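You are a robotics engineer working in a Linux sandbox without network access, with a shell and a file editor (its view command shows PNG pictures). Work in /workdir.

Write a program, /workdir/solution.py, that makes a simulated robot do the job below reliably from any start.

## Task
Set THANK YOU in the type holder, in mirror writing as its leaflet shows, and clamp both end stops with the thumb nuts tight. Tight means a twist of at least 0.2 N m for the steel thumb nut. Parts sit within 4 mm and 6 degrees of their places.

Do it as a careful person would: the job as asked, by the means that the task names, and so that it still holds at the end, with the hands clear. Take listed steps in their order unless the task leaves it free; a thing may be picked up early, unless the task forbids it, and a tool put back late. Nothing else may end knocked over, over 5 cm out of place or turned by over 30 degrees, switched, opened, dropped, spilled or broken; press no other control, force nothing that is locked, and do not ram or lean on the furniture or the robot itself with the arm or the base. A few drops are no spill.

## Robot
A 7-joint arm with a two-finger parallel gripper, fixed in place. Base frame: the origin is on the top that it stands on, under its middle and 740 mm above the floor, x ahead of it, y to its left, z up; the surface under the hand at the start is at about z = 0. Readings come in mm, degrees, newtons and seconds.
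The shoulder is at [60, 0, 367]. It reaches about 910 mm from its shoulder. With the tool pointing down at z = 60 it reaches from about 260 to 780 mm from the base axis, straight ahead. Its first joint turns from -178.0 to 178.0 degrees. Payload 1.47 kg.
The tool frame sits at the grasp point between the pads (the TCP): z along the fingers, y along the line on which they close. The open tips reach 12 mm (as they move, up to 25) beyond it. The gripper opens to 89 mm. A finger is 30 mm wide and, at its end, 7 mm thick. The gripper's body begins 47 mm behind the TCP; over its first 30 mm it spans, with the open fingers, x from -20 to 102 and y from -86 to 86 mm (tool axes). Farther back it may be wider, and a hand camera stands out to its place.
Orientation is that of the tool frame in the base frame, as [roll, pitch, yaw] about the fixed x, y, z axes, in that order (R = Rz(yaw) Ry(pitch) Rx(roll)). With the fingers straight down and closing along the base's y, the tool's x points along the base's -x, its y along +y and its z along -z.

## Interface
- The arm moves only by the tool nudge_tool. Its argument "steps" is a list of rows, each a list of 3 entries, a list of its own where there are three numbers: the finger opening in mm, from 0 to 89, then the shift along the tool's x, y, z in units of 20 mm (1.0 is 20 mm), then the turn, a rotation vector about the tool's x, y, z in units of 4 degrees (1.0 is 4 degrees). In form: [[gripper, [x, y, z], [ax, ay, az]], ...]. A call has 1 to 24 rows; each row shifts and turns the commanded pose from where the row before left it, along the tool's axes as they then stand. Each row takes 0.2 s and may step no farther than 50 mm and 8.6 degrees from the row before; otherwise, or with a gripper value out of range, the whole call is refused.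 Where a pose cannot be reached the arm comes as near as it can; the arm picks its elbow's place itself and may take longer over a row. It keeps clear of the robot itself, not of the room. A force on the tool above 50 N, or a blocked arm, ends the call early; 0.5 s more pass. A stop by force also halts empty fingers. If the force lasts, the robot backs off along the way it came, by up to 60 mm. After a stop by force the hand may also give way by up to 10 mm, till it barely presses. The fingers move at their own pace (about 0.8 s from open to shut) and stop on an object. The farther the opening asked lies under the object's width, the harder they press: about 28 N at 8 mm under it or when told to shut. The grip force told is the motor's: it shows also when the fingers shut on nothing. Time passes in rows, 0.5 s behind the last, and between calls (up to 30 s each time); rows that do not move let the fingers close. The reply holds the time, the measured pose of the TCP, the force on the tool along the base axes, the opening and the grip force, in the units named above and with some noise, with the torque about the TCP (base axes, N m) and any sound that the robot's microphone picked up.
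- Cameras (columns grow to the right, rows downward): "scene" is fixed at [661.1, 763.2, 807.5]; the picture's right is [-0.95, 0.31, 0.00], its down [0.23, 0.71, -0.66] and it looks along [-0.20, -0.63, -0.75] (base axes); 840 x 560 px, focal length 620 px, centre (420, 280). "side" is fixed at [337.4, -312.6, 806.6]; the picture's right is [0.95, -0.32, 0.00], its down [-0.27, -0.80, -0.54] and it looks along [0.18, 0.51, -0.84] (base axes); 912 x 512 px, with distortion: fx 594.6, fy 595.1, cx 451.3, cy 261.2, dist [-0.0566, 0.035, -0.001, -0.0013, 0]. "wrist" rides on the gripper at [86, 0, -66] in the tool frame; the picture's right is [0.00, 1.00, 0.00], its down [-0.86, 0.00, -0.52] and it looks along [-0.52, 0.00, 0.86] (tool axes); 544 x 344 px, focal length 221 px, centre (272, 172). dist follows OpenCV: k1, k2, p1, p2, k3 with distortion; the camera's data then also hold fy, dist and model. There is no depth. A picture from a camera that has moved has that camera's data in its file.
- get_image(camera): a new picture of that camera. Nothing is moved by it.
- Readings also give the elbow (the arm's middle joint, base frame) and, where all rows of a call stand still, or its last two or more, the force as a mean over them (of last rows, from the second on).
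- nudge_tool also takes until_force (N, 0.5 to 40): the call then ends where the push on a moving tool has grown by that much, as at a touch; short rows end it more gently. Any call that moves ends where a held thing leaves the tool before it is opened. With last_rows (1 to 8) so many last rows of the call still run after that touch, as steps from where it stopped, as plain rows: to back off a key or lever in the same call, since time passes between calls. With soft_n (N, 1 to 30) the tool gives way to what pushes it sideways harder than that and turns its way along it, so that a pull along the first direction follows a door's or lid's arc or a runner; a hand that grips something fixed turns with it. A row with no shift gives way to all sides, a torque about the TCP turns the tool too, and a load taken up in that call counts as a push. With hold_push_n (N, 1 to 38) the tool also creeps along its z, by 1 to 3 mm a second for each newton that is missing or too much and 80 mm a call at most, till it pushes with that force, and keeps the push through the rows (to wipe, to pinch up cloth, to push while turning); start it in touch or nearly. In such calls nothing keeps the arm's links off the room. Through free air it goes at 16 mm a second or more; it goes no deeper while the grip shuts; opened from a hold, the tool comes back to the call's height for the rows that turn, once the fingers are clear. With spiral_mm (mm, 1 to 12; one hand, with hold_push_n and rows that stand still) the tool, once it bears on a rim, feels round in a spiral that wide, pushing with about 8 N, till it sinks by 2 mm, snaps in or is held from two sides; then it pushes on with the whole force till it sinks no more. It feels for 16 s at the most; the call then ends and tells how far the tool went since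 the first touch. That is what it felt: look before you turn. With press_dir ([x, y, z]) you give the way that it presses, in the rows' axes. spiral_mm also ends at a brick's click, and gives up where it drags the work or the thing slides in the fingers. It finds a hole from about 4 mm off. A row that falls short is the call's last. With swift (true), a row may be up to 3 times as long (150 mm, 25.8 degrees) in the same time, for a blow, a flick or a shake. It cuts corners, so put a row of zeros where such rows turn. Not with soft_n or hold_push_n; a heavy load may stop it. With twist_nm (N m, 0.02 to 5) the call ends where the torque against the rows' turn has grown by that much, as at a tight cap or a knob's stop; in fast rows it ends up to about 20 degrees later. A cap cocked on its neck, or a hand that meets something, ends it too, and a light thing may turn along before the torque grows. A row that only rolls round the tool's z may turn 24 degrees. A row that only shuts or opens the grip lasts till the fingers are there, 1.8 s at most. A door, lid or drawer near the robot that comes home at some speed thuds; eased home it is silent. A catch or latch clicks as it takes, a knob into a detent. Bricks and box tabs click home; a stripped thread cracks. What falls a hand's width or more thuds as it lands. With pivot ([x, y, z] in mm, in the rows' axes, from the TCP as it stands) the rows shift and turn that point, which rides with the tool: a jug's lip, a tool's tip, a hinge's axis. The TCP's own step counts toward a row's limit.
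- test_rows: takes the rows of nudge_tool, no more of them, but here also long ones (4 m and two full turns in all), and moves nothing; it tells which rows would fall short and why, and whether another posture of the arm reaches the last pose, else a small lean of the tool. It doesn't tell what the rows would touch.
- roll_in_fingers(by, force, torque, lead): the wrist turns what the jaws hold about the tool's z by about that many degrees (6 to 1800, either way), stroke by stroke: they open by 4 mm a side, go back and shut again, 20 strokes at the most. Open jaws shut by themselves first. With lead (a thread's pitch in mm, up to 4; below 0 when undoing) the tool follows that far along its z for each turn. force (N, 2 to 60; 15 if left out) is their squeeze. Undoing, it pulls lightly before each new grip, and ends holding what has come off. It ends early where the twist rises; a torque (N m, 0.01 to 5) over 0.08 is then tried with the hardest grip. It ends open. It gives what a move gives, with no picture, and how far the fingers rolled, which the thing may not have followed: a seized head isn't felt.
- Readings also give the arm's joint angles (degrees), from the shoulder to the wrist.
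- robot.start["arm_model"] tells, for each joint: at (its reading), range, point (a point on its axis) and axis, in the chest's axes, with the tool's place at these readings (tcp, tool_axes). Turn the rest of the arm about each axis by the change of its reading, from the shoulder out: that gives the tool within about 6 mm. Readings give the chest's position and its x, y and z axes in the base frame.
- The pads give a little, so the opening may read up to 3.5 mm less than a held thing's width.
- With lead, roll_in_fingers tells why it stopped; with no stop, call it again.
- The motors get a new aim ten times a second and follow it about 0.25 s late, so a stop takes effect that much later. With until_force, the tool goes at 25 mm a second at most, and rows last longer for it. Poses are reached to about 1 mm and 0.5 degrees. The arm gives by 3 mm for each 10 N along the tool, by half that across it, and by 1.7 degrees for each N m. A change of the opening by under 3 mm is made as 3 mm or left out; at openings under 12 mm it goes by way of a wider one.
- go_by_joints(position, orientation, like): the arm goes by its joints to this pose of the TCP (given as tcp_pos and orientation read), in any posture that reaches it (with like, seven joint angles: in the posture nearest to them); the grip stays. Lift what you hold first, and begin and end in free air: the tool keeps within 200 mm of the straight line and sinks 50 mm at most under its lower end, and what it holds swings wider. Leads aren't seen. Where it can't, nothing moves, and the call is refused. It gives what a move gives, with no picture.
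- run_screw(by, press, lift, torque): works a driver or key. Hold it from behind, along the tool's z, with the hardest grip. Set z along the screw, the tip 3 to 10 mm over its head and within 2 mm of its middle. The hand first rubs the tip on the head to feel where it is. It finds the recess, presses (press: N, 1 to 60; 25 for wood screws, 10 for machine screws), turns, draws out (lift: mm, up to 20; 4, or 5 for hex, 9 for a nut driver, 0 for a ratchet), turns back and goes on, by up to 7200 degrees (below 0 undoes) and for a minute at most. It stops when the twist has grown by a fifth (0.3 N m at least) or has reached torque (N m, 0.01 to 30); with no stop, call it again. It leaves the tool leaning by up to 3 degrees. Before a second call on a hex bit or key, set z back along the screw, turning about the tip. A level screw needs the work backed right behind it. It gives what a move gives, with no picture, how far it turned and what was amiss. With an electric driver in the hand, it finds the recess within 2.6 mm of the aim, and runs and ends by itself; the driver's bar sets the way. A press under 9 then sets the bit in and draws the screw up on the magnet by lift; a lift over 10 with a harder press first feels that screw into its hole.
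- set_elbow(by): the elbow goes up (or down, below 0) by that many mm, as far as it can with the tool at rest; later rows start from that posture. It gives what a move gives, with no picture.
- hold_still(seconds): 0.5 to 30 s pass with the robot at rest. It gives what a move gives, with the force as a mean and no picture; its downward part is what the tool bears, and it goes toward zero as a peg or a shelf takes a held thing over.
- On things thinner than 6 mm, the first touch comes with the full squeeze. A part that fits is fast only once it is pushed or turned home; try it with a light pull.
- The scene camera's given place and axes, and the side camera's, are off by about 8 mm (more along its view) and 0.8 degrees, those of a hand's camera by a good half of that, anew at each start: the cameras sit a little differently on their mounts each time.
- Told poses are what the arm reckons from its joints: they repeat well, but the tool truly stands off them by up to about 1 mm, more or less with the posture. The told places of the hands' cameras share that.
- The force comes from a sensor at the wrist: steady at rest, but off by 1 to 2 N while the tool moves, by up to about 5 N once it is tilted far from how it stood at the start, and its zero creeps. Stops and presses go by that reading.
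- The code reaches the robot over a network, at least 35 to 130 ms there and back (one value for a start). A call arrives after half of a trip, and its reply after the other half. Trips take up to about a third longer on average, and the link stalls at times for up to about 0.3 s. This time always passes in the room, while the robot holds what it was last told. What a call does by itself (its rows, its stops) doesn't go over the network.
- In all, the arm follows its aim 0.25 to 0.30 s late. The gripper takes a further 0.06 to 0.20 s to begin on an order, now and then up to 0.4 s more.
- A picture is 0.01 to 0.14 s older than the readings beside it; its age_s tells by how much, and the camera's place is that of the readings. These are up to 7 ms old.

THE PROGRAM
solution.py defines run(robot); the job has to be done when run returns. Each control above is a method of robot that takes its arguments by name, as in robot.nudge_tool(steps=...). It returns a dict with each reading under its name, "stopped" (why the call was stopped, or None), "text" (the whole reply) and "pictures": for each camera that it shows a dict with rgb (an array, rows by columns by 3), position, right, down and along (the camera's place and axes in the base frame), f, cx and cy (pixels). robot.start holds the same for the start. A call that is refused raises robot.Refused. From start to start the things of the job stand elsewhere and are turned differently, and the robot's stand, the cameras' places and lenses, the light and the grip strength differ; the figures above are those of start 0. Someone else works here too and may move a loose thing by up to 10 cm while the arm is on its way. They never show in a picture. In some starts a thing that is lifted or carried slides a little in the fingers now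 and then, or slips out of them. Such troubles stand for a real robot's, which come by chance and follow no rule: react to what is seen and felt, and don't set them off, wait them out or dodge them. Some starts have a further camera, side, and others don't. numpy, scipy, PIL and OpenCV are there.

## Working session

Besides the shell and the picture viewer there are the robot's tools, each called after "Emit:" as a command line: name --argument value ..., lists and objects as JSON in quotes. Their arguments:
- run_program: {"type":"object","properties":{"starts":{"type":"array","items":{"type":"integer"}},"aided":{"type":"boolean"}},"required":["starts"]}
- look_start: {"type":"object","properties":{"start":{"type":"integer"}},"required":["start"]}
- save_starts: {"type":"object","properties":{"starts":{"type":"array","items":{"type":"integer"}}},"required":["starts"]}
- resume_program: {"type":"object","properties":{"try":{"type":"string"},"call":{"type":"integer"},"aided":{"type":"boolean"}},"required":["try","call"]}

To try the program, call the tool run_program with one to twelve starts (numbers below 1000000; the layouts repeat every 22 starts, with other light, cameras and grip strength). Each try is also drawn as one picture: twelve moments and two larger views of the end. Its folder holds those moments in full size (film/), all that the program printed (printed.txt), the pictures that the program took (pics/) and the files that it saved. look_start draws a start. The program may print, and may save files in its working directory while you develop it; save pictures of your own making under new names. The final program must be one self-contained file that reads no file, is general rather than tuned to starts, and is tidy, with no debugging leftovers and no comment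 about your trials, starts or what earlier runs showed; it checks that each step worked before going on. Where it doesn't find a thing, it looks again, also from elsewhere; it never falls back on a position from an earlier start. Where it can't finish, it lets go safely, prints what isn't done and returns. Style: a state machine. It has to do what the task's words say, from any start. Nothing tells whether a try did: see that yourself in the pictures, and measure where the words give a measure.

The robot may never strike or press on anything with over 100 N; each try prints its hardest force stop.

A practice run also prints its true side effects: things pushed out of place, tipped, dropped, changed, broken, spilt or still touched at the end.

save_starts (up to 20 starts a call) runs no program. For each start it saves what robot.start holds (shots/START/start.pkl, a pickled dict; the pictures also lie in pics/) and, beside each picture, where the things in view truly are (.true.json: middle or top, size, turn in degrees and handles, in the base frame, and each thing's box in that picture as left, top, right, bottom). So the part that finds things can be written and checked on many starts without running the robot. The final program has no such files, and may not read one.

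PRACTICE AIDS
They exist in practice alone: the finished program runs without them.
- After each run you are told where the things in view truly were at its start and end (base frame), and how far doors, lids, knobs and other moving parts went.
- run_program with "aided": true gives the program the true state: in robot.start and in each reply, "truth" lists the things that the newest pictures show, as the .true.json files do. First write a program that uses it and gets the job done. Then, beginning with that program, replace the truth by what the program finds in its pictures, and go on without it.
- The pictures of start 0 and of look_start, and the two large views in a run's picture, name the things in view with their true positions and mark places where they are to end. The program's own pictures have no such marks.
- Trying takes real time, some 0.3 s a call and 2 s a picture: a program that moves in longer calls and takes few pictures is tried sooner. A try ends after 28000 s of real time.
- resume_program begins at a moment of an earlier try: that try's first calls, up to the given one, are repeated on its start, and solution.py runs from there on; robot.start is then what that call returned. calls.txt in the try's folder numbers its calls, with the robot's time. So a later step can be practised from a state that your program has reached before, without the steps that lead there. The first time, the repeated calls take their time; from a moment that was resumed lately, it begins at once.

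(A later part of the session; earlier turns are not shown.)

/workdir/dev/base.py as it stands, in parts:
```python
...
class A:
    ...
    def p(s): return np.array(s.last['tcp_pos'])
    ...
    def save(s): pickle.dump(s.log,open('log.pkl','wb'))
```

Emit:
run_program --starts '[0]' --aided true

```text
start 0: the program ran to its end; ended at 53 s after 66 calls; force stops 0; side effects: none; picture: runs/004_start0/film.png
truly, at the start (base frame, mm): type holder middle [488.0, 149.0, 19.0], turned -135.0 degrees; letter t type middle [531.0, 395.0, 12.0], turned -9.0 degrees; letter h type middle [483.0, 33.0, 12.0], turned -2.0 degrees; letter a type middle [734.0, 136.0, 12.0], turned -179.0 degrees; letter n type middle [380.0, -83.0, 12.0], turned -70.0 degrees; letter k type middle [759.0, 396.0, 12.0], turned 148.0 degrees; brass space middle [468.0, -121.0, 10.0], turned -105.0 degrees; letter y type middle [394.0, 149.0, 12.0], turned -142.0 degrees; letter o type middle [246.0, 58.0, 12.0], turned 156.0 degrees; letter u type middle [473.0, 246.0, 12.0], turned 45.0 degrees; black end stop middle [560.0, 92.0, 8.0], turned -41.0 degrees; black end stop middle [539.0, 12.0, 8.0], turned 38.0 degrees; steel thumb nut middle [635.0, 235.0, 7.0], turned 177.0 degrees; steel thumb nut middle [441.0, -9.0, 7.0], turned 17.0 degrees; letter e type middle [696.0, 315.0, 12.0], turned -132.0 degrees
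truly, at the end (base frame, mm): type holder middle [488.0, 149.0, 19.0], turned -135.0 degrees; letter t type middle [531.0, 395.0, 12.0], turned -9.0 degrees; letter h type middle [483.0, 33.0, 12.0], turned -2.0 degrees; letter a type middle [734.0, 136.0, 12.0], turned -179.0 degrees; letter n type middle [380.0, -83.0, 12.0], turned -70.0 degrees; letter k type middle [759.0, 396.0, 12.0], turned 148.0 degrees; brass space middle [468.0, -121.0, 10.0], turned -105.0 degrees; letter y type middle [394.0, 149.0, 12.0], turned -142.0 degrees; letter o type middle [246.0, 58.0, 12.0], turned 156.0 degrees; letter u type middle [473.0, 246.0, 12.0], turned 45.0 degrees; black end stop middle [560.0, 92.0, 8.0], turned -41.0 degrees; black end stop middle [539.0, 12.0, 8.0], turned 38.0 degrees; steel thumb nut middle [635.0, 235.0, 7.0], turned 177.0 degrees; steel thumb nut middle [441.0, -9.0, 7.0], turned 17.0 degrees; letter v type middle [276.0, -7.0, 12.0], turned -135.0 degrees; letter r type middle [283.0, -99.0, 12.0], turned -135.0 degrees
3.4, 90.9, 139.0, -78.5, 77.9, -128.9]
elbow: [129.9, -277.1, 451.9]
joints allow a turn about the tool's z of: [340.0, -40.0]
chest position: [-0.1, -0.0, 367.1]
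chest axes: [[1.0, 0.0, 0.0], [0.0, 1.0, 0.0], [0.0, 0.0, 1.0]]
clock: 48.1
tcp_pos: [448.9, -0.1, 149.6]
orientation: [180.0, 0.3, -179.7]
wrist_force: [0.0, -0.1, -0.3]
mean force: [0.03, -0.2, -0.27]
ft_torque: [0.0, 0.0, 0.0]
gripper_width: 40.0
grasp_force: 0.1
joint angles: [-86.5, 73.4, 90.9, 139.0, -78.5, 77.9, -128.9]
elbow: [129.9, -277.1, 451.9]
joints allow a turn about the tool's z of: [340.0, -40.0]
chest position: [-0.1, -0.0, 367.1]
chest axes: [[1.0, 0.0, 0.0], [0.0, 1.0, 0.0], [0.0, 0.0, 1.0]]
clock: 49.3
tcp_pos: [448.9, -0.1, 149.6]
orientation: [180.0, 0.3, -179.7]
wrist_force: [0.0, -0.1, -0.3]
mean force: [0.03, -0.21, -0.26]
ft_torque: [0.01, 0.0, 0.0]
gripper_width: 30.0
grasp_force: 0.0
joint angles: [-86.5, 73.4, 90.9, 139.0, -78.5, 77.9, -128.9]
elbow: [129.9, -277.1, 451.9]
joints allow a turn about the tool's z of: [340.0, -40.0]
chest position: [-0.1, -0.0, 367.1]
chest axes: [[1.0, 0.0, 0.0], [0.0, 1.0, 0.0], [0.0, 0.0, 1.0]]
clock: 50.4
tcp_pos: [448.8, -0.1, 149.5]
orientation: [180.0, 0.3, -179.7]
wrist_force: [0.0, -0.2, -0.2]
mean force: [-0.01, -0.2, -0.31]
ft_torque: [0.01, 0.01, 0.0]
gripper_width: 20.0
grasp_force: 0.1
joint angles: [-86.5, 73.4, 90.9, 139.0, -78.5, 77.9, -128.9]
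elbow: [129.9, -277.1, 451.9]
joints allow a turn about the tool's z of: [340.0, -40.0]
chest position: [-0.1, -0.0, 367.1]
chest axes: [[1.0, 0.0, 0.0], [0.0, 1.0, 0.0], [0.0, 0.0, 1.0]]
clock: 51.6
tcp_pos: [448.8, -0.1, 149.5]
orientation: [180.0, 0.3, -179.7]
wrist_force: [-0.1, -0.2, -0.2]
mean force: [0.01, -0.21, -0.29]
ft_torque: [0.02, 0.0, 0.0]
gripper_width: 9.9
grasp_force: 0.1
joint angles: [-86.4, 73.4, 90.8, 139.0, -78.5, 77.9, -128.9]
elbow: [129.9, -277.1, 451.9]
joints allow a turn about the tool's z of: [340.0, -40.0]
chest position: [-0.1, -0.0, 367.1]
chest axes: [[1.0, 0.0, 0.0], [0.0, 1.0, 0.0], [0.0, 0.0, 1.0]]
clock: 52.7
tcp_pos: [448.8, -0.1, 149.4]
orientation: [180.0, 0.3, -179.7]
wrist_force: [0.0, -0.4, -0.3]
mean force: [0.0, -0.19, -0.32]
ft_torque: [0.05, 0.0, 0.0]
gripper_width: 0.0
grasp_force: 22.2
joint angles: [-86.4, 73.4, 90.8, 139.0, -78.5, 77.9, -128.9]
elbow: [129.9, -277.1, 451.9]
joints allow a turn about the tool's z of: [340.0, -40.0]
chest position: [-0.1, -0.0, 367.1]
chest axes: [[1.0, 0.0, 0.0], [0.0, 1.0, 0.0], [0.0, 0.0, 1.0]]
```

```bash
cd /workdir; ls runs/004_start0 runs/004_start0/pics | head -80; head -c 7000 runs/004_start0/printed.txt; head -20 runs/004_start0/calls.txt
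```

```text
runs/004_start0:
calls.txt
film
film.png
log.pkl
pics
printed.txt
solution.py

runs/004_start0/pics:
000_scene.json
000_scene.png
000_side.json
000_side.png
000_wrist.json
000_wrist.png
002_wrist.json
002_wrist.png
004_wrist.json
004_wrist.png
007_wrist.json
007_wrist.png
009_wrist.json
009_wrist.png
011_wrist.json
011_wrist.png
013_wrist.json
013_wrist.png
016_wrist.json
016_wrist.png
018_wrist.json
018_wrist.png
020_wrist.json
020_wrist.png
023_wrist.json
023_wrist.png
025_wrist.json
025_wrist.png
027_wrist.json
027_wrist.png
029_wrist.json
029_wrist.png
031_wrist.json
031_wrist.png
035_wrist.json
035_wrist.png
037_wrist.json
037_wrist.png
039_wrist.json
039_wrist.png
042_wrist.json
042_wrist.png
044_wrist.json
044_wrist.png
046_wrist.json
046_wrist.png
048_wrist.json
048_wrist.png
051_wrist.json
051_wrist.png
053_wrist.json
053_wrist.png
055_wrist.json
055_wrist.png
058_wrist.json
058_wrist.png
060_wrist.json
060_wrist.png
063_wrist.json
063_wrist.png
066_wrist.json
066_wrist.png
068_wrist.json
068_wrist.png
070_wrist.json
070_wrist.png
072_wrist.json
072_wrist.png
074_wrist.json
074_wrist.png
go [390. 329. 250.] err [ 0.   0.4 -0.2] [ 0. -0. -0.] t 1.0 F [-0.3, 0.0, -0.2] J [39.2, 4.8, 5.9, 124.8, -0.6, 50.5, -134.6] w 88.8
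0.49292993545532227 dict_keys(['stopped', 'text', 'clock', 'tcp_pos', 'orientation', 'wrist_force', 'ft_torque', 'gripper_width', 'grasp_force', 'joint angles', 'elbow', "joints allow a turn about the tool's z of", 'chest position', 'chest axes', 'truth', 'pictures']) []
clock: 1.0
tcp_pos: [390.0, 329.4, 249.8]
orientation: [180.0, 0.0, 180.0]
wrist_force: [-0.3, 0.0, -0.2]
ft_torque: [-0.01, -0.05, -0.01]
gripper_width: 88.8
grasp_force: 0.0
joint angles: [39.2, 4.8, 5.9, 124.8, -0.6, 50.5, -134.6]
elbow: [116.1, 51.9, 655.2]
joints allow a turn about the tool's z of: [310.0, -40.0]
chest position: [-0.1, -0.0, 367.1]
chest axes: [[1.0, 0.0, 0.0], [0.0, 1.0, 0.0], [0.0, 0.0, 1.0]]
0.424619197845459 dict_keys(['stopped', 'text', 'taken', 'truth', 'pic', 'tag']) taken
go [488. 149. 150.] err [-0.1  0.3  0.8] [ 0.28 -0.14  0.4 ] t 3.3 F [-0.4, 0.5, 0.0] J [-44.6, 32.0, 64.3, 129.5, -43.1, 43.9, -175.7] w 88.8
go [488. 149. 150.] err [-0.3 -0.4 -0.6] [-0.28  0.   -0.6 ] t 6.6 F [-0.5, 0.1, 0.2] J [-30.3, 22.0, 49.1, 130.9, -27.9, 37.7, -95.0] w 88.8
go [488. 149.  80.] err [-0.3  0.6 -1.1] [-0.21  0.07 -0.  ] t 8.0 F [-0.2, 0.1, 0.1] J [-21.2, 32.4, 37.6, 129.3, -40.5, 30.5, -86.8] w 88.8
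go [424.36  85.36  60.  ] err [ 0.14 -0.46 -0.1 ] [ 0.21 -0.07 -0.  ] t 9.4 F [-0.5, -0.1, -0.5] J [-28.5, 25.6, 33.6, 144.7, -46.3, 19.0, -87.9] w 88.8
go [551.64 212.64  60.  ] err [0.06 0.56 0.3 ] [ 0.14 -0.   -0.  ] t 11.3 F [-0.2, 0.0, -0.1] J [-9.5, 45.4, 34.2, 109.7, -40.6, 37.6, -84.8] w 88.8
go [422.95  55.66  60.  ] err [ 0.65 -0.66  0.8 ] [-0.21 -0.21  0.1 ] t 13.2 F [-0.2, -0.1, -0.2] J [-31.8, 24.3, 32.5, 146.0, -46.0, 18.2, -92.3] w 88.8
go [438.5  99.5  60. ] err [-0.1  0.5 -0.4] [-0.21  0.21  0.2 ] t 16.5 F [-0.2, 0.1, 0.0] J [-41.3, 35.6, 48.4, 138.9, -60.7, 30.1, -167.0] w 88.8
go [408.8  69.8  60. ] err [-0.3 -0.4  0. ] [0.28 0.   0.2 ] t 17.7 F [0.0, 0.0, 0.0] J [-47.7, 31.0, 48.3, 146.0, -62.7, 25.3, -168.7] w 88.8
go [567.2 228.2  60. ] err [ 0.7 -1.5 -1.1] [-0.07  0.21 -0.4 ] t 19.6 F [-0.2, 0.0, -0.4] J [-16.6, 54.9, 46.0, 102.8, -53.2, 47.2, -168.0] w 88.8
go [586.99 247.99  60.  ] err [ 0.71  0.01 -0.1 ] [-0.    0.14  0.1 ] t 20.6 F [-0.2, 0.0, -0.3] J [-12.6, 58.0, 45.6, 95.8, -52.3, 50.0, -169.5] w 88.8
go [551.64 212.64  60.  ] err [29.36 29.56  1.  ] [  0.2    0.14 -74.  ] t 21.9 F [-0.5, 0.0, 0.1] J [-30.1, 87.4, 79.3, 96.0, -88.4, 78.8, -175.5] w 88.8
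go [488. 149. 100.] err [ 93.   93.2 -39. ] [  0.11   0.01 -74.  ] t 22.9 F [-0.2, -0.2, -0.1] J [-30.0, 87.3, 79.2, 95.9, -88.4, 78.9, -175.4] w 88.8
go [424.36  85.36  60.  ] err [156.54 156.94   0.9 ] [  0.09   0.12 -74.  ] t 23.8 F [-0.3, -0.2, -0.1] J [-30.0, 87.3, 79.2, 95.9, -88.4, 78.9, -175.4] w 88.8
go [488. 149. 100.] err [-0.3 -0.2 -0.4] [-0.21 -0.21  0.3 ] t 25.5 F [0.0, -0.3, -0.2] J [-55.3, 80.8, 82.9, 125.4, -86.8, 79.1, -156.0] w 88.8
go [473. 246.  60.] err [0.6 0.4 0.4] [-0.1  0.1 -0.4] t 27.3 F [0.0, -0.2, 0.0] J [-38.2, 84.0, 78.0, 118.1, -90.3, 76.8, -100.4] w 88.8
go [523. 246.  50.] err [ 0.4  0.  -0.2] [0.3 0.1 0.3] t 28.8 F [-0.1, 0.1, -0.1] J [-34.6, 86.0, 77.2, 108.1, -90.0, 76.3, -107.3] w 88.8
go [394. 149.  60.] err [-1.4  0.4 -0.7] [-0.  -0.1 -0.2] t 30.5 F [-0.4, -0.4, -0.2] J [-62.1, 80.4, 76.9, 141.9, -94.5, 74.4, -100.5] w 88.8
go [444. 149.  50.] err [ 0.9 -0.1  0.5] [-0.1  0.2 -0.1] t 31.6 F [-0.1, -0.1, -0.1] J [-57.4, 82.3, 76.0, 131.9, -93.5, 74.6, -105.8] w 88.8
go [483.  33.  60.] err [0.3 0.  0.6] [ 0.  -0.5  0. ] t 33.3 F [-0.3, 0.0, -0.4] J [-72.7, 79.7, 76.6, 130.5, -91.1, 72.9, -123.2] w 88.8
go [533.  33.  50.] err [ 0.   0.3 -0.1] [0.2 0.2 0.1] t 34.4 F [-0.1, -0.1, -0.1] J [-65.3, 82.4, 75.6, 119.2, -90.0, 73.7, -127.1] w 88.8
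go [560.  92.  60.] err [ 0.1 -0.6 -0.2] [ 0.1  0.1 -0. ] t 35.6 F [0.0, 0.0, -0.3] J [-54.3, 83.2, 77.1, 112.0, -88.3, 75.6, -123.3] w 88.8
go [610.  92.  50.] err [-0.5  1.1 -0.9] [-0.2  0.  -0.1] t 36.7 F [-0.1, 0.0, -0.3] J [-47.2, 85.6, 76.3, 100.0, -88.0, 75.9, -128.0] w 88.8
go [635. 235.  60.] err [ 0.3 -1.2  0. ] [-0.3 -0.1 -0.3] t 38.3 F [0.0, -0.4, -0.2] J [-24.0, 87.5, 78.1, 82.3, -86.0, 78.8, -122.1] w 88.8
go [685. 235.  50.] err [-0.5  1.   0.5] [0.1 0.4 0.5] t 39.4 F [0.2, -0.2, -0.2] J [-14.8, 89.6, 77.2, 64.3, -83.6, 78.9, -131.6] w 88.8
go [ 468. -121.   60.] err [-1.1  0.3 -2.4] [-0.  -0.4 -0.2] t 42.5 F [0.1, -0.2, -0.2] J [-93.1, 78.2, 75.4, 130.4, -90.5, 71.0, -144.0] w 88.8
go [ 518. -121.   50.] err [0.1 0.1 0. ] [ 0.1  0.2 -0.2] t 43.6 F [0.0, -0.1, -0.1] J [-83.6, 80.7, 74.7, 119.2, -88.9, 72.3, -145.6] w 88.8
go [450.   0. 150.] err [-1.2 -0.1 -0.1] [ 0.  -0.4  0.3] t 45.5 F [0.1, -0.3, -0.3] J [-86.5, 73.3, 90.9, 139.0, -78.5, 77.9, -128.8] w 88.8
clock: 46.8
tcp_pos: [448.9, -0.1, 149.7]
orientation: [180.0, 0.3, -179.7]
wrist_force: [0.0, 0.0, -0.4]
mean force: [0.09, -0.18, -0.27]
ft_torque: [-0.02, 0.01, -0.01]
gripper_width: 60.1
grasp_force: 0.1
joint angles: [-86.5, 73.4, 90.9, 139.0, -78.5, 77.9, -128.9]
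elbow: [129.9, -277.1, 451.9]
joints allow a turn about the tool's z of: [340.0, -40.0]
chest position: [-0.1, -0.0, 367.1]
chest axes: [[1.0, 0.0, 0.0], [0.0, 1.0, 0.0], [0.0, 0.0, 1.0]]
clock: 48.1
tcp_pos: [448.9, -0.1, 149.6]
orientation: [180.0, 0.3, -179.7]
wrist_force: [0.0, -0.1, -0.3]
mean force: [0.03, -0.2, -0.27]
ft_torque: [0.0, 0.0, 0.0]
gripper_width: 40.0
grasp_force: 0.1
joint angles: [-86.5, 73.4, 90.9, 139.0, -78.5, 77.9, -128.9]
elbow: [129.9, -277.1, 451.9]
joints allow a turn about the tool's z of: [340.0, -40.0]
chest position: [-0.1, -0.0, 367.1]
chest axes: [[1.0, 0.0, 0.0], [0.0, 1.0, 0.0], [0.0, 0.0, 1.0]]
clock: 49.3
tcp_pos: [448.9, -0.1, 149.6]
orientation: [180.0, 0.3, -179.7]
wrist_force: [0.0, -0.1, -0.3]
mean force: [0.03, -0.21, -0.26]
ft_torque: [0.01, 0.0, 0.0]
gripper_width: 30.0
grasp_force: 0.0
joint angles: [-86.5, 73.4, 90.9, 139.0, -78.5, 77.9, -128.9]
elbow: [129.9, -277.1, 451.9]
joints allow a turn about the tool's z of: [340.0, -40.0]
chest position: [-0.1, -0.0, 367.1]
chest axes: [[1.0, 0.0, 0.0], [0.0, 1.0, 0.0], [0.0, 0.0, 1.0]]
clock: 50.4
tcp_pos: [448.8, -0.1, 149.5]
orientation: [180.0, 0.3, -179.7]
wrist_force: [0.0, -0.2, -0.2]
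mean force: [-0.01, -0.2, -0.31]
ft_torque: [0.01, 0.01, 0.0]
gripper_width: 20.0
grasp_force: 0.1
joint angles: [-86.5, 73.4, 90.9, 139.0, -78.5, 77.9, -128.9]
elbow: [129.9, -277.1, 451.9]
joints allow a turn about the tool's z of: [340.0, -40.0]
chest position: [-0.1, -0.0, 367.1]
chest axes: [[1.0, 0.0, 0.0], [0.0, 1.0, 0.0], [0.0, 0.0, 1.0]]
clock: 51.6
tcp_pos: [448.8, -0.1, 149.5]
orientation: [180.0, 0.3, -179.7]
wrist_force: [-0.1, -0.2, -0.2]
mean force: [0.01, -0.21, -0.29]
ft_torque: [0.02, 0.0, 0.0]
gripper_width: 9.9
grasp_force: 0.1
joint angles: [-86.4, 73.4, 90.8, 139.0, -78.5, 77.9, -128.9]
elbow: [129.9, -277.1, 451.9]
joints allow a turn about the tool's z of: [340.0,1 1.0 s nudge_tool
2 1.1 s get_image
3 3.3 s nudge_tool
4 3.6 s get_image
5 6.6 s nudge_tool
6 6.8 s get_image
7 8.0 s nudge_tool
8 8.1 s get_image
9 9.4 s nudge_tool
10 9.5 s get_image
11 11.3 s nudge_tool
12 11.4 s get_image
13 13.2 s nudge_tool
14 13.3 s get_image
15 16.5 s nudge_tool
16 16.6 s get_image
17 17.7 s nudge_tool
18 17.8 s get_image
19 19.6 s nudge_tool
20 19.7 s get_image
```

View /workdir/runs/004_start0/film.png

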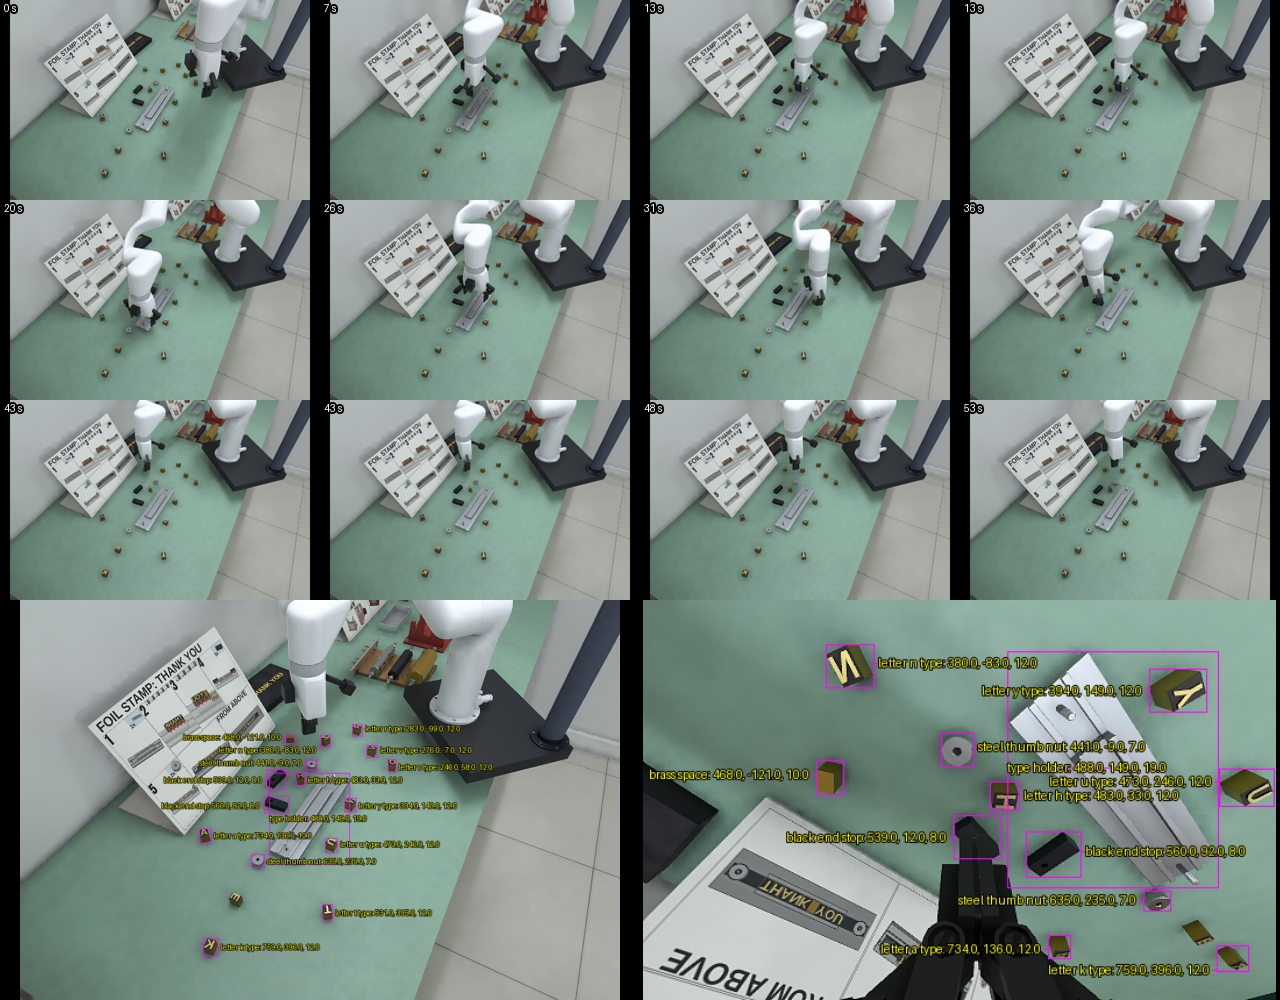

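```bash
cd /workdir; cat > dev/mont.py <<'EOF'
import sys,pickle,cv2,numpy as np
def mont(ims,cols,path,scale=1):
    ims=[cv2.resize(i,None,fx=scale,fy=scale,interpolation=cv2.INTER_CUBIC if scale>1 else cv2.INTER_AREA) if scale!=1 else i for i in ims]
    h=max(i.shape[0] for i in ims);w=max(i.shape[1] for i in ims)
    ims=[cv2.copyMakeBorder(i,0,h-i.shape[0],0,w-i.shape[1],0) for i in ims]
    while len(ims)%cols: ims.append(np.zeros_like(ims[0]))
    cv2.imwrite(path,np.vstack([np.hstack(ims[i:i+cols]) for i in range(0,len(ims),cols)]))
if __name__=='__main__':
    L=pickle.load(open(sys.argv[1],'rb')); idx=eval(sys.argv[2]); ims=[]
    for i in idx:
        im=L[i]['pic']['rgb'][:,:,::-1].copy(); cv2.putText(im,f"{i} {L[i]['tag']}",(3,14),0,.45,(0,0,255),1); ims.append(im)
    mont(ims,int(sys.argv[3]),sys.argv[5] if len(sys.argv)>5 else 'dev/a.png',float(sys.argv[4]))
EOF
python3 dev/mont.py runs/004_start0/log.pkl "[2,3,4,5,7,8]" 2 1.7; python3 dev/mont.py runs/004_start0/log.pkl "[14,15,20,21,22,24]" 2 1.7 dev/b.png
```

```text
(no output)
```

View /workdir/dev/a.png

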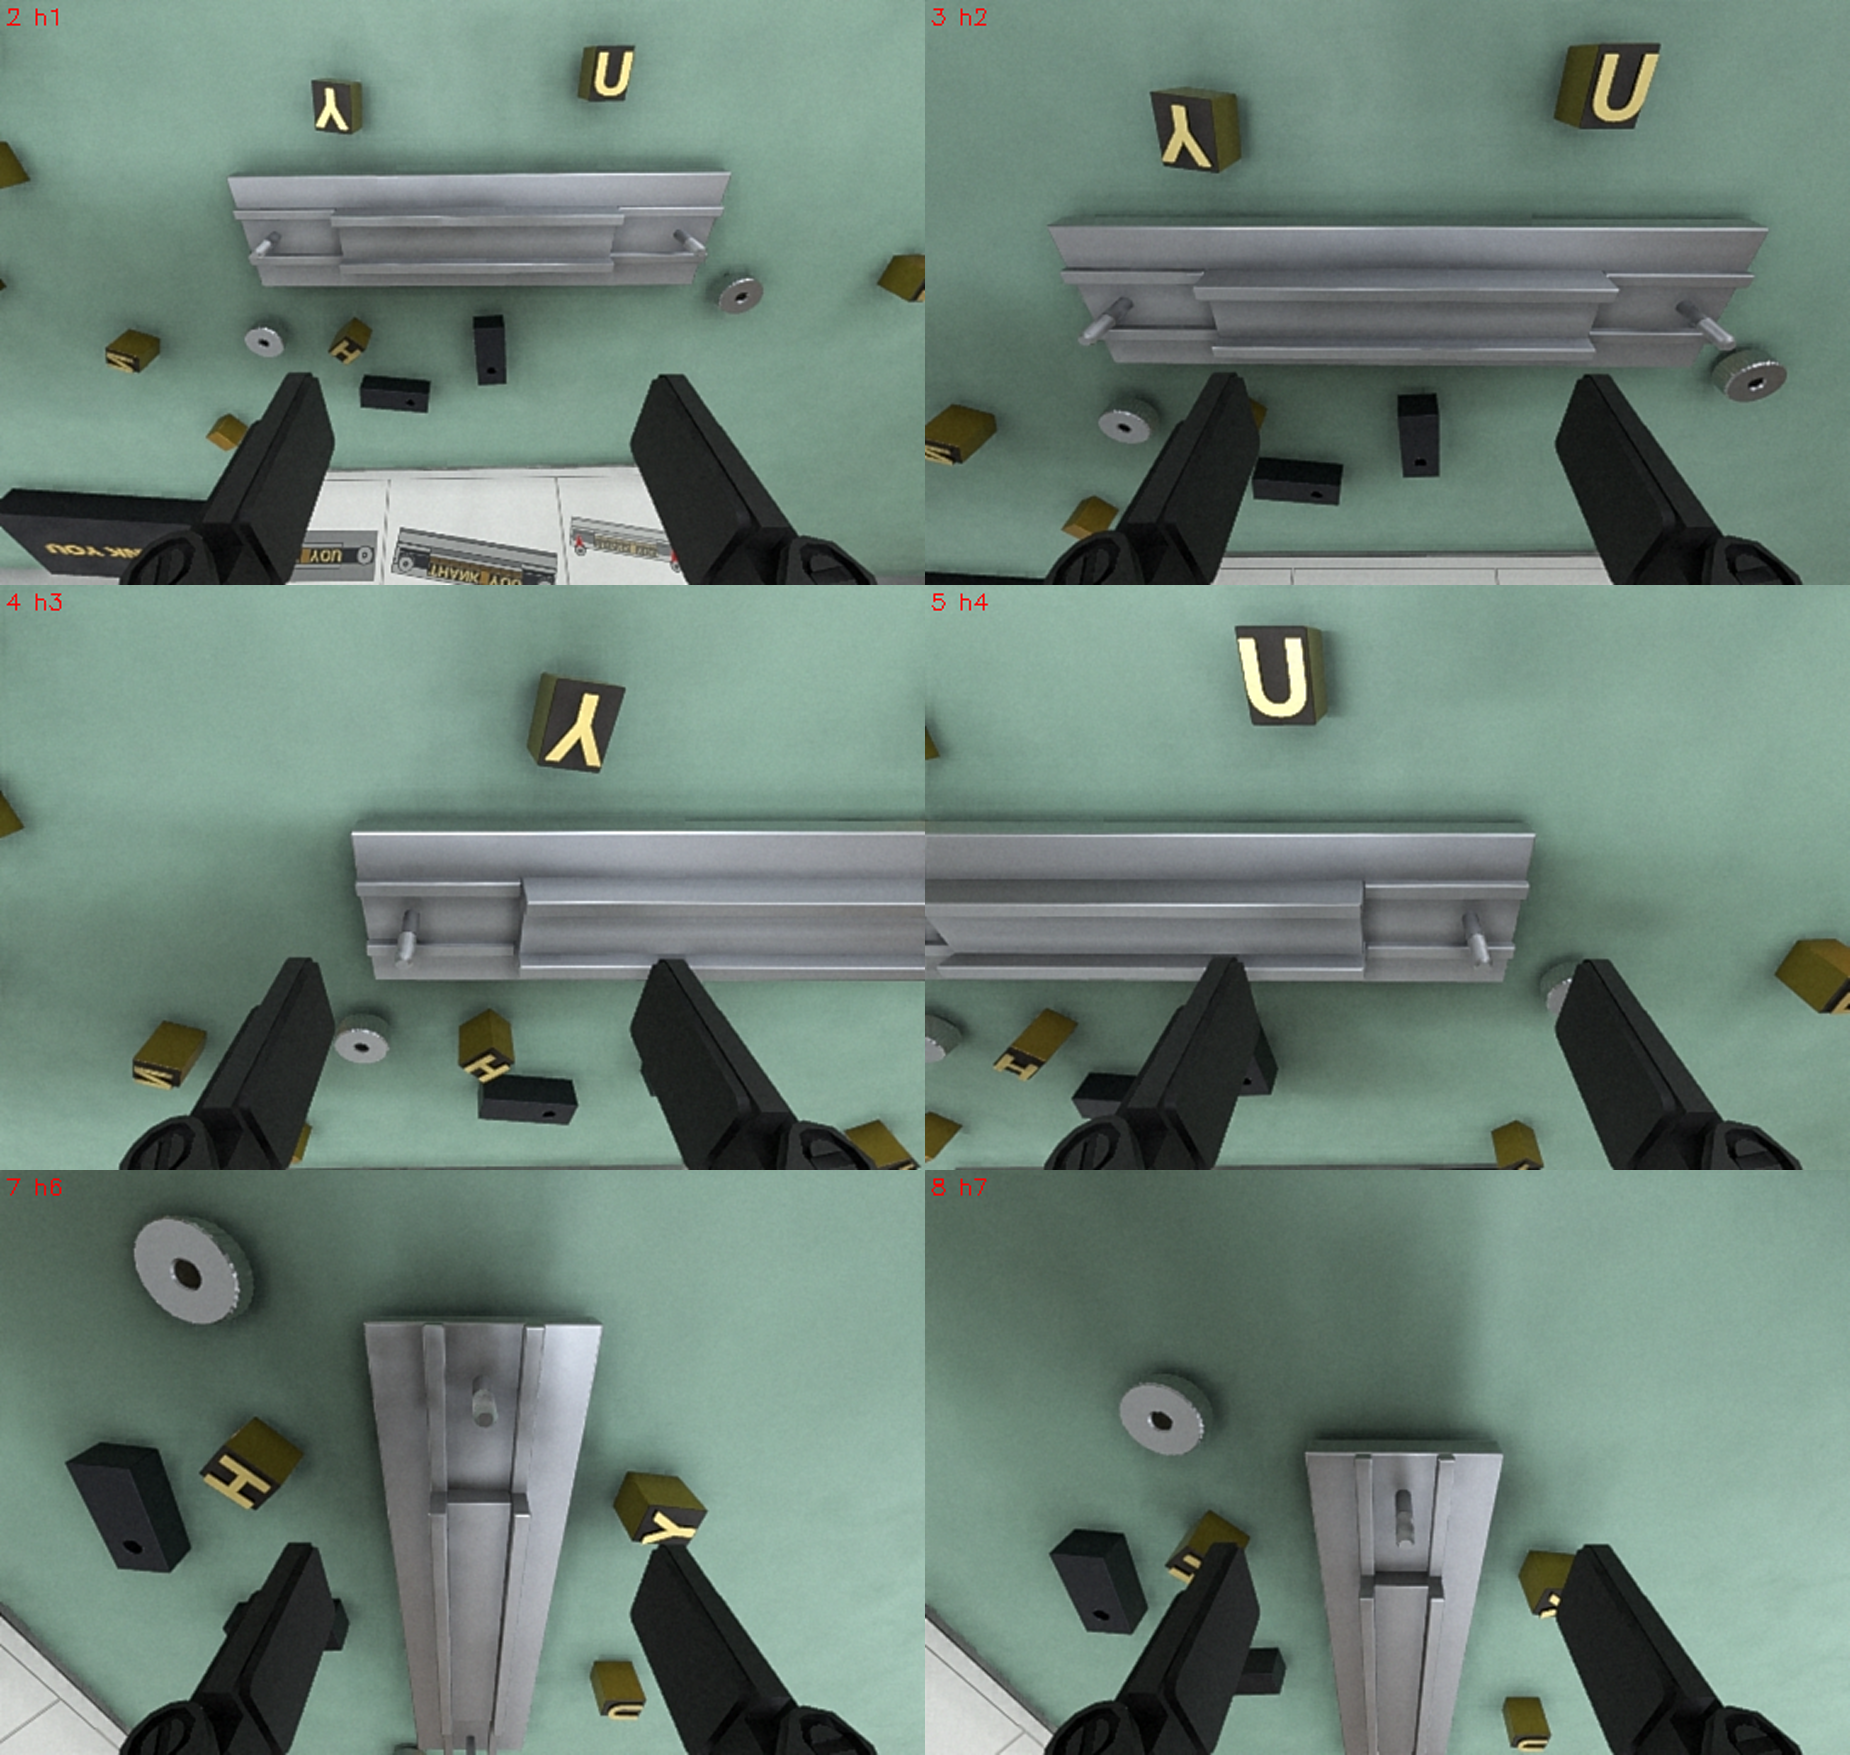

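View /workdir/dev/b.png

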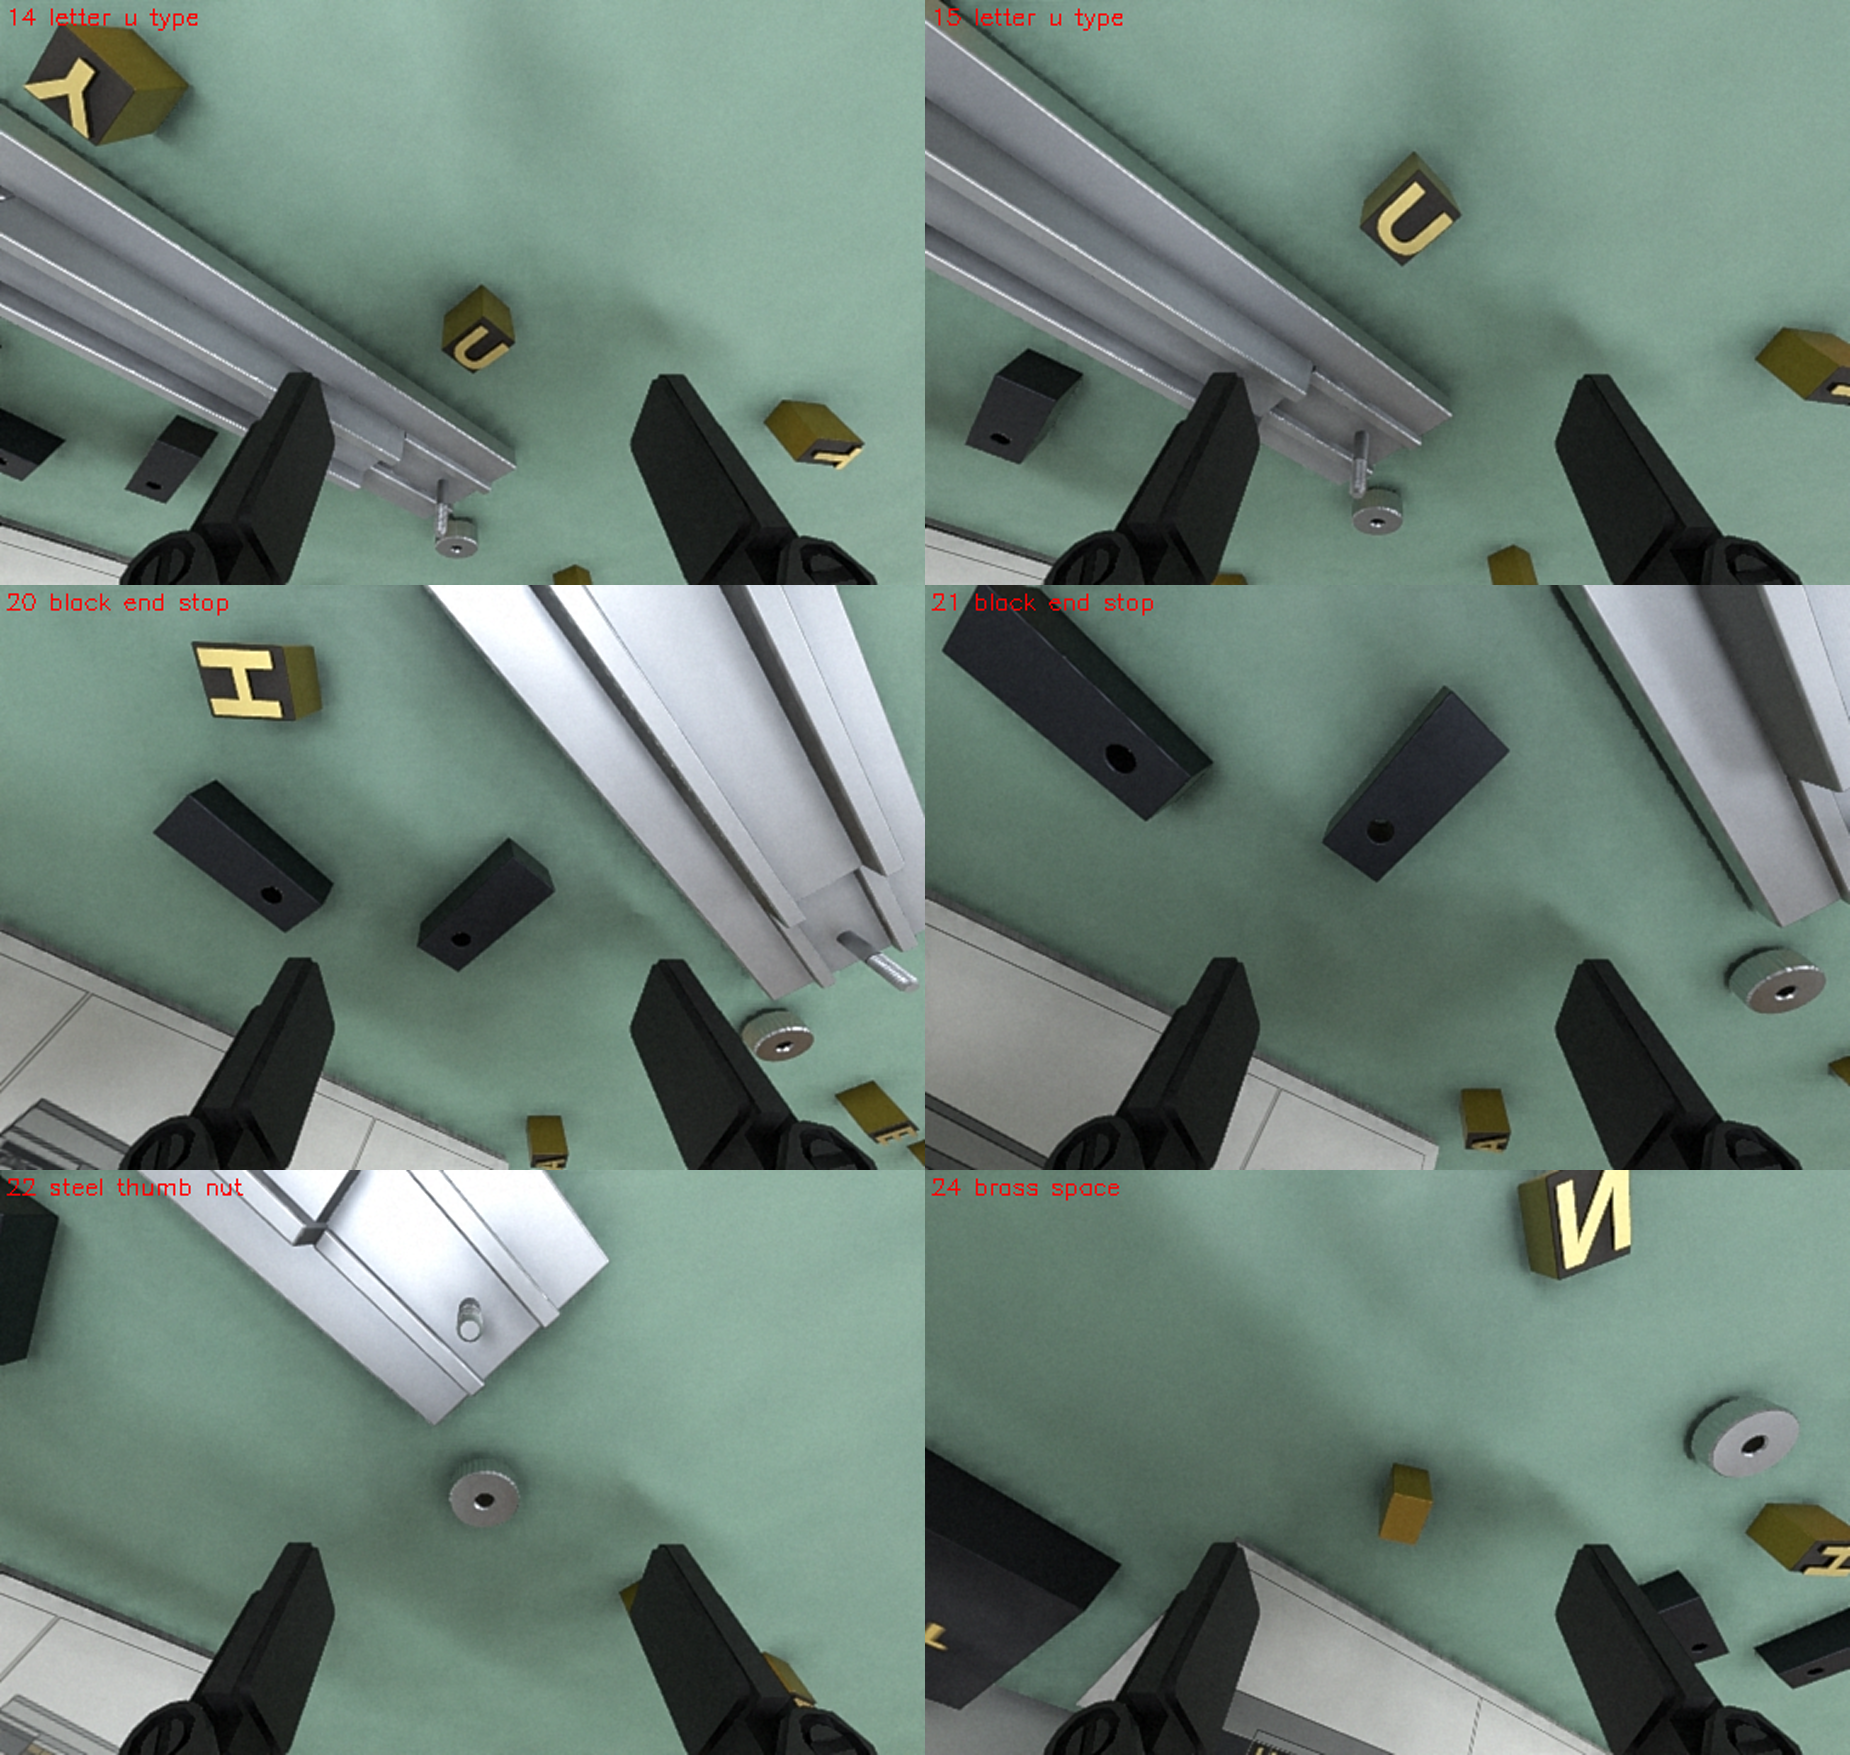

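```bash
cd /workdir; cat > dev/cal0.py <<'EOF'
import pickle,numpy as np,cv2,sys
from scipy.spatial.transform import Rotation as Rot
from scipy.optimize import least_squares
np.set_printoptions(precision=3,suppress=True,linewidth=200)
def cam(p,d=np.zeros(7)):
    R=np.array([p['right'],p['down'],p['along']]).T
    u,_,vt=np.linalg.svd(R);R=u@vt
    return p['position']+R@d[:3],R@Rot.from_rotvec(np.radians(d[3:6])).as_matrix(),p['f']*(1+d[6]/100)
def proj(c,P):
    q=(np.asarray(P,float)-c[0])@c[1]; return q[...,:2]/q[...,2:]*c[2]+CC
CC=np.array([271.5,171.5])
def back(c,uv,z):
    uv=np.asarray(uv,float)
    d=np.concatenate([(uv-CC)/c[2],np.ones(uv.shape[:-1]+(1,))],-1)@c[1].T
    return c[0]+d*((z-c[0][2])/d[...,2:])
def ortho(img,c,xy,z,half,res,yaw=0,hy=None):
    g=np.arange(-half,half+1e-6,res); gy=g if hy is None else np.arange(-hy,hy+1e-6,res)
    X,Y=np.meshgrid(g,-gy); a=np.radians(yaw)
    P=np.stack([xy[0]+X*np.cos(a)-Y*np.sin(a),xy[1]+X*np.sin(a)+Y*np.cos(a),np.full_like(X,z)],-1)
    uv=proj(c,P).astype(np.float32)
    return cv2.remap(img,uv[...,0],uv[...,1],cv2.INTER_CUBIC),P,uv
def glyph(img,c,xy):
    o,P,uv=ortho(img,c,xy,23,18,.2)
    if uv[...,0].min()<0 or uv[...,0].max()>543 or uv[...,1].min()<0 or uv[...,1].max()>343:
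        pass
    o=o.astype(np.float32); r,g,b=o[...,0],o[...,1],o[...,2]
    m=((r>g*1.02)&(r>b*1.35)&(b>65)&(r>140)).astype(np.uint8)
    n,l,st,ce=cv2.connectedComponentsWithStats(m)
    if n<2: return None
    k=1+np.argmax(st[1:,4]); m=l==k
    ar=m.sum()*.04
    if ar<50: return None
    u=uv[m]
    if u[:,0].min()<3 or u[:,0].max()>540 or u[:,1].min()<3 or u[:,1].max()>340: return None
    lum=r+g
    hi=np.median(lum[m]); md=cv2.dilate(m.astype(np.uint8),np.ones((5,5)))>0
    w=np.clip((lum-(0.5*(hi+115)))/(hi-115)*3+.5,0,1)*md*(r>g)
    return proj(c,(P*w[...,None]).sum((0,1))/w.sum()),w.sum()*.04
if __name__=='__main__':
    L=pickle.load(open('runs/004_start0/log.pkl','rb'))
    T={}
    for d in L:
        for t in d['truth']:
            if t['name'].startswith('letter'): T[t['name']]=t
    names=list(T); obs=[]
    for i,d in enumerate(L[:26]):
        c=cam(d['pic'])
        for j,n in enumerate(names):
            P=np.array(T[n]['centre'][:2]+[23]); q=(P-c[0])@c[1]
            if q[2]<30 or np.linalg.norm(q)>300 or (c[0][2]-23)/np.linalg.norm(q)<.62: continue
            uv=proj(c,P)
            if not(0<uv[0]<544 and 0<uv[1]<205): continue
            g=glyph(d['pic']['rgb'],c,P)
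            if g: obs.append((i,j,g[0],g[1]))
    def res(x,useF):
        d=x[:7].copy(); d[6]*=useF
        return np.concatenate([proj(cam(L[i]['pic'],d),[*x[7+2*j:9+2*j],23])-uv for i,j,uv,a in obs]+[x[:7]*.01,(x[7:]-x0[7:])*.001])
    x0=np.concatenate([np.zeros(7)]+[T[n]['centre'][:2] for n in names])
    for useF in (0,1):
        s=least_squares(res,x0,args=(useF,),loss='soft_l1',f_scale=.5)
        print(s.x[:7],np.sqrt(np.mean(s.fun[:2*len(obs)]**2)),len(obs)); print((s.x[7:]-x0[7:]).reshape(-1,2).T,names)
        if not useF: np.save('dev/d0.npy',s.x[:7])
    for (i,j,uv,a),r in zip(obs,s.fun.reshape(-1)[:2*len(obs)].reshape(-1,2)): print(i,names[j][7],uv.round(),round(a),r)
EOF
python3 dev/cal0.py
```

```text
[-5.878 -1.239  4.754 -0.564 -0.201 -0.27   0.   ] 0.5984724987662013 19
[[ 0.     0.246  0.     0.     0.     1.312  0.     0.984  0.     0.     0.   ]
 [ 0.     0.402  0.     0.     0.    -1.723  0.    -0.672  0.     0.     0.   ]] ['letter t type', 'letter h type', 'letter a type', 'letter n type', 'letter k type', 'letter y type', 'letter o type', 'letter u type', 'letter e type', 'letter v type', 'letter r type']
[-5.746 -1.343  5.91  -0.645 -0.258 -0.284 -1.183] 0.5372692558857664 19
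[[ 0.     0.348  0.     0.     0.     1.349  0.     1.016  0.     0.     0.   ]
 [ 0.     0.4    0.     0.     0.    -1.703  0.    -0.641  0.     0.     0.   ]] ['letter t type', 'letter h type', 'letter a type', 'letter n type', 'letter k type', 'letter y type', 'letter o type', 'letter u type', 'letter e type', 'letter v type', 'letter r type']
1 h [175.  34.] 147 [-0.298 -0.215]
1 u [351. 192.] 125 [-0.847  0.177]
2 u [360.  44.] 133 [-0.32   0.558]
3 y [152.  82.] 96 [ 0.194 -0.233]
3 u [409.  53.] 135 [ 0.072 -0.679]
4 y [341.  89.] 98 [-0.019 -0.101]
7 h [139. 184.] 143 [ 0.383 -0.171]
9 u [462. 116.] 123 [-1.491 -0.008]
10 u [491.  44.] 129 [-1.72   0.562]
11 u [489. 125.] 129 [1.037 0.009]
12 u [489. 125.] 122 [0.526 0.118]
13 u [488. 125.] 129 [ 0.841 -0.229]
14 y [40. 55.] 94 [0.009 0.04 ]
14 u [280. 206.] 130 [-0.145 -0.081]
15 u [284. 132.] 137 [0.183 0.003]
17 y [283. 131.] 98 [-0.335  0.021]
18 h [283. 205.] 145 [ 0.54  -0.254]
19 h [285. 132.] 149 [0.047 0.843]
20 h [141.  58.] 148 [-0.242  0.003]
```

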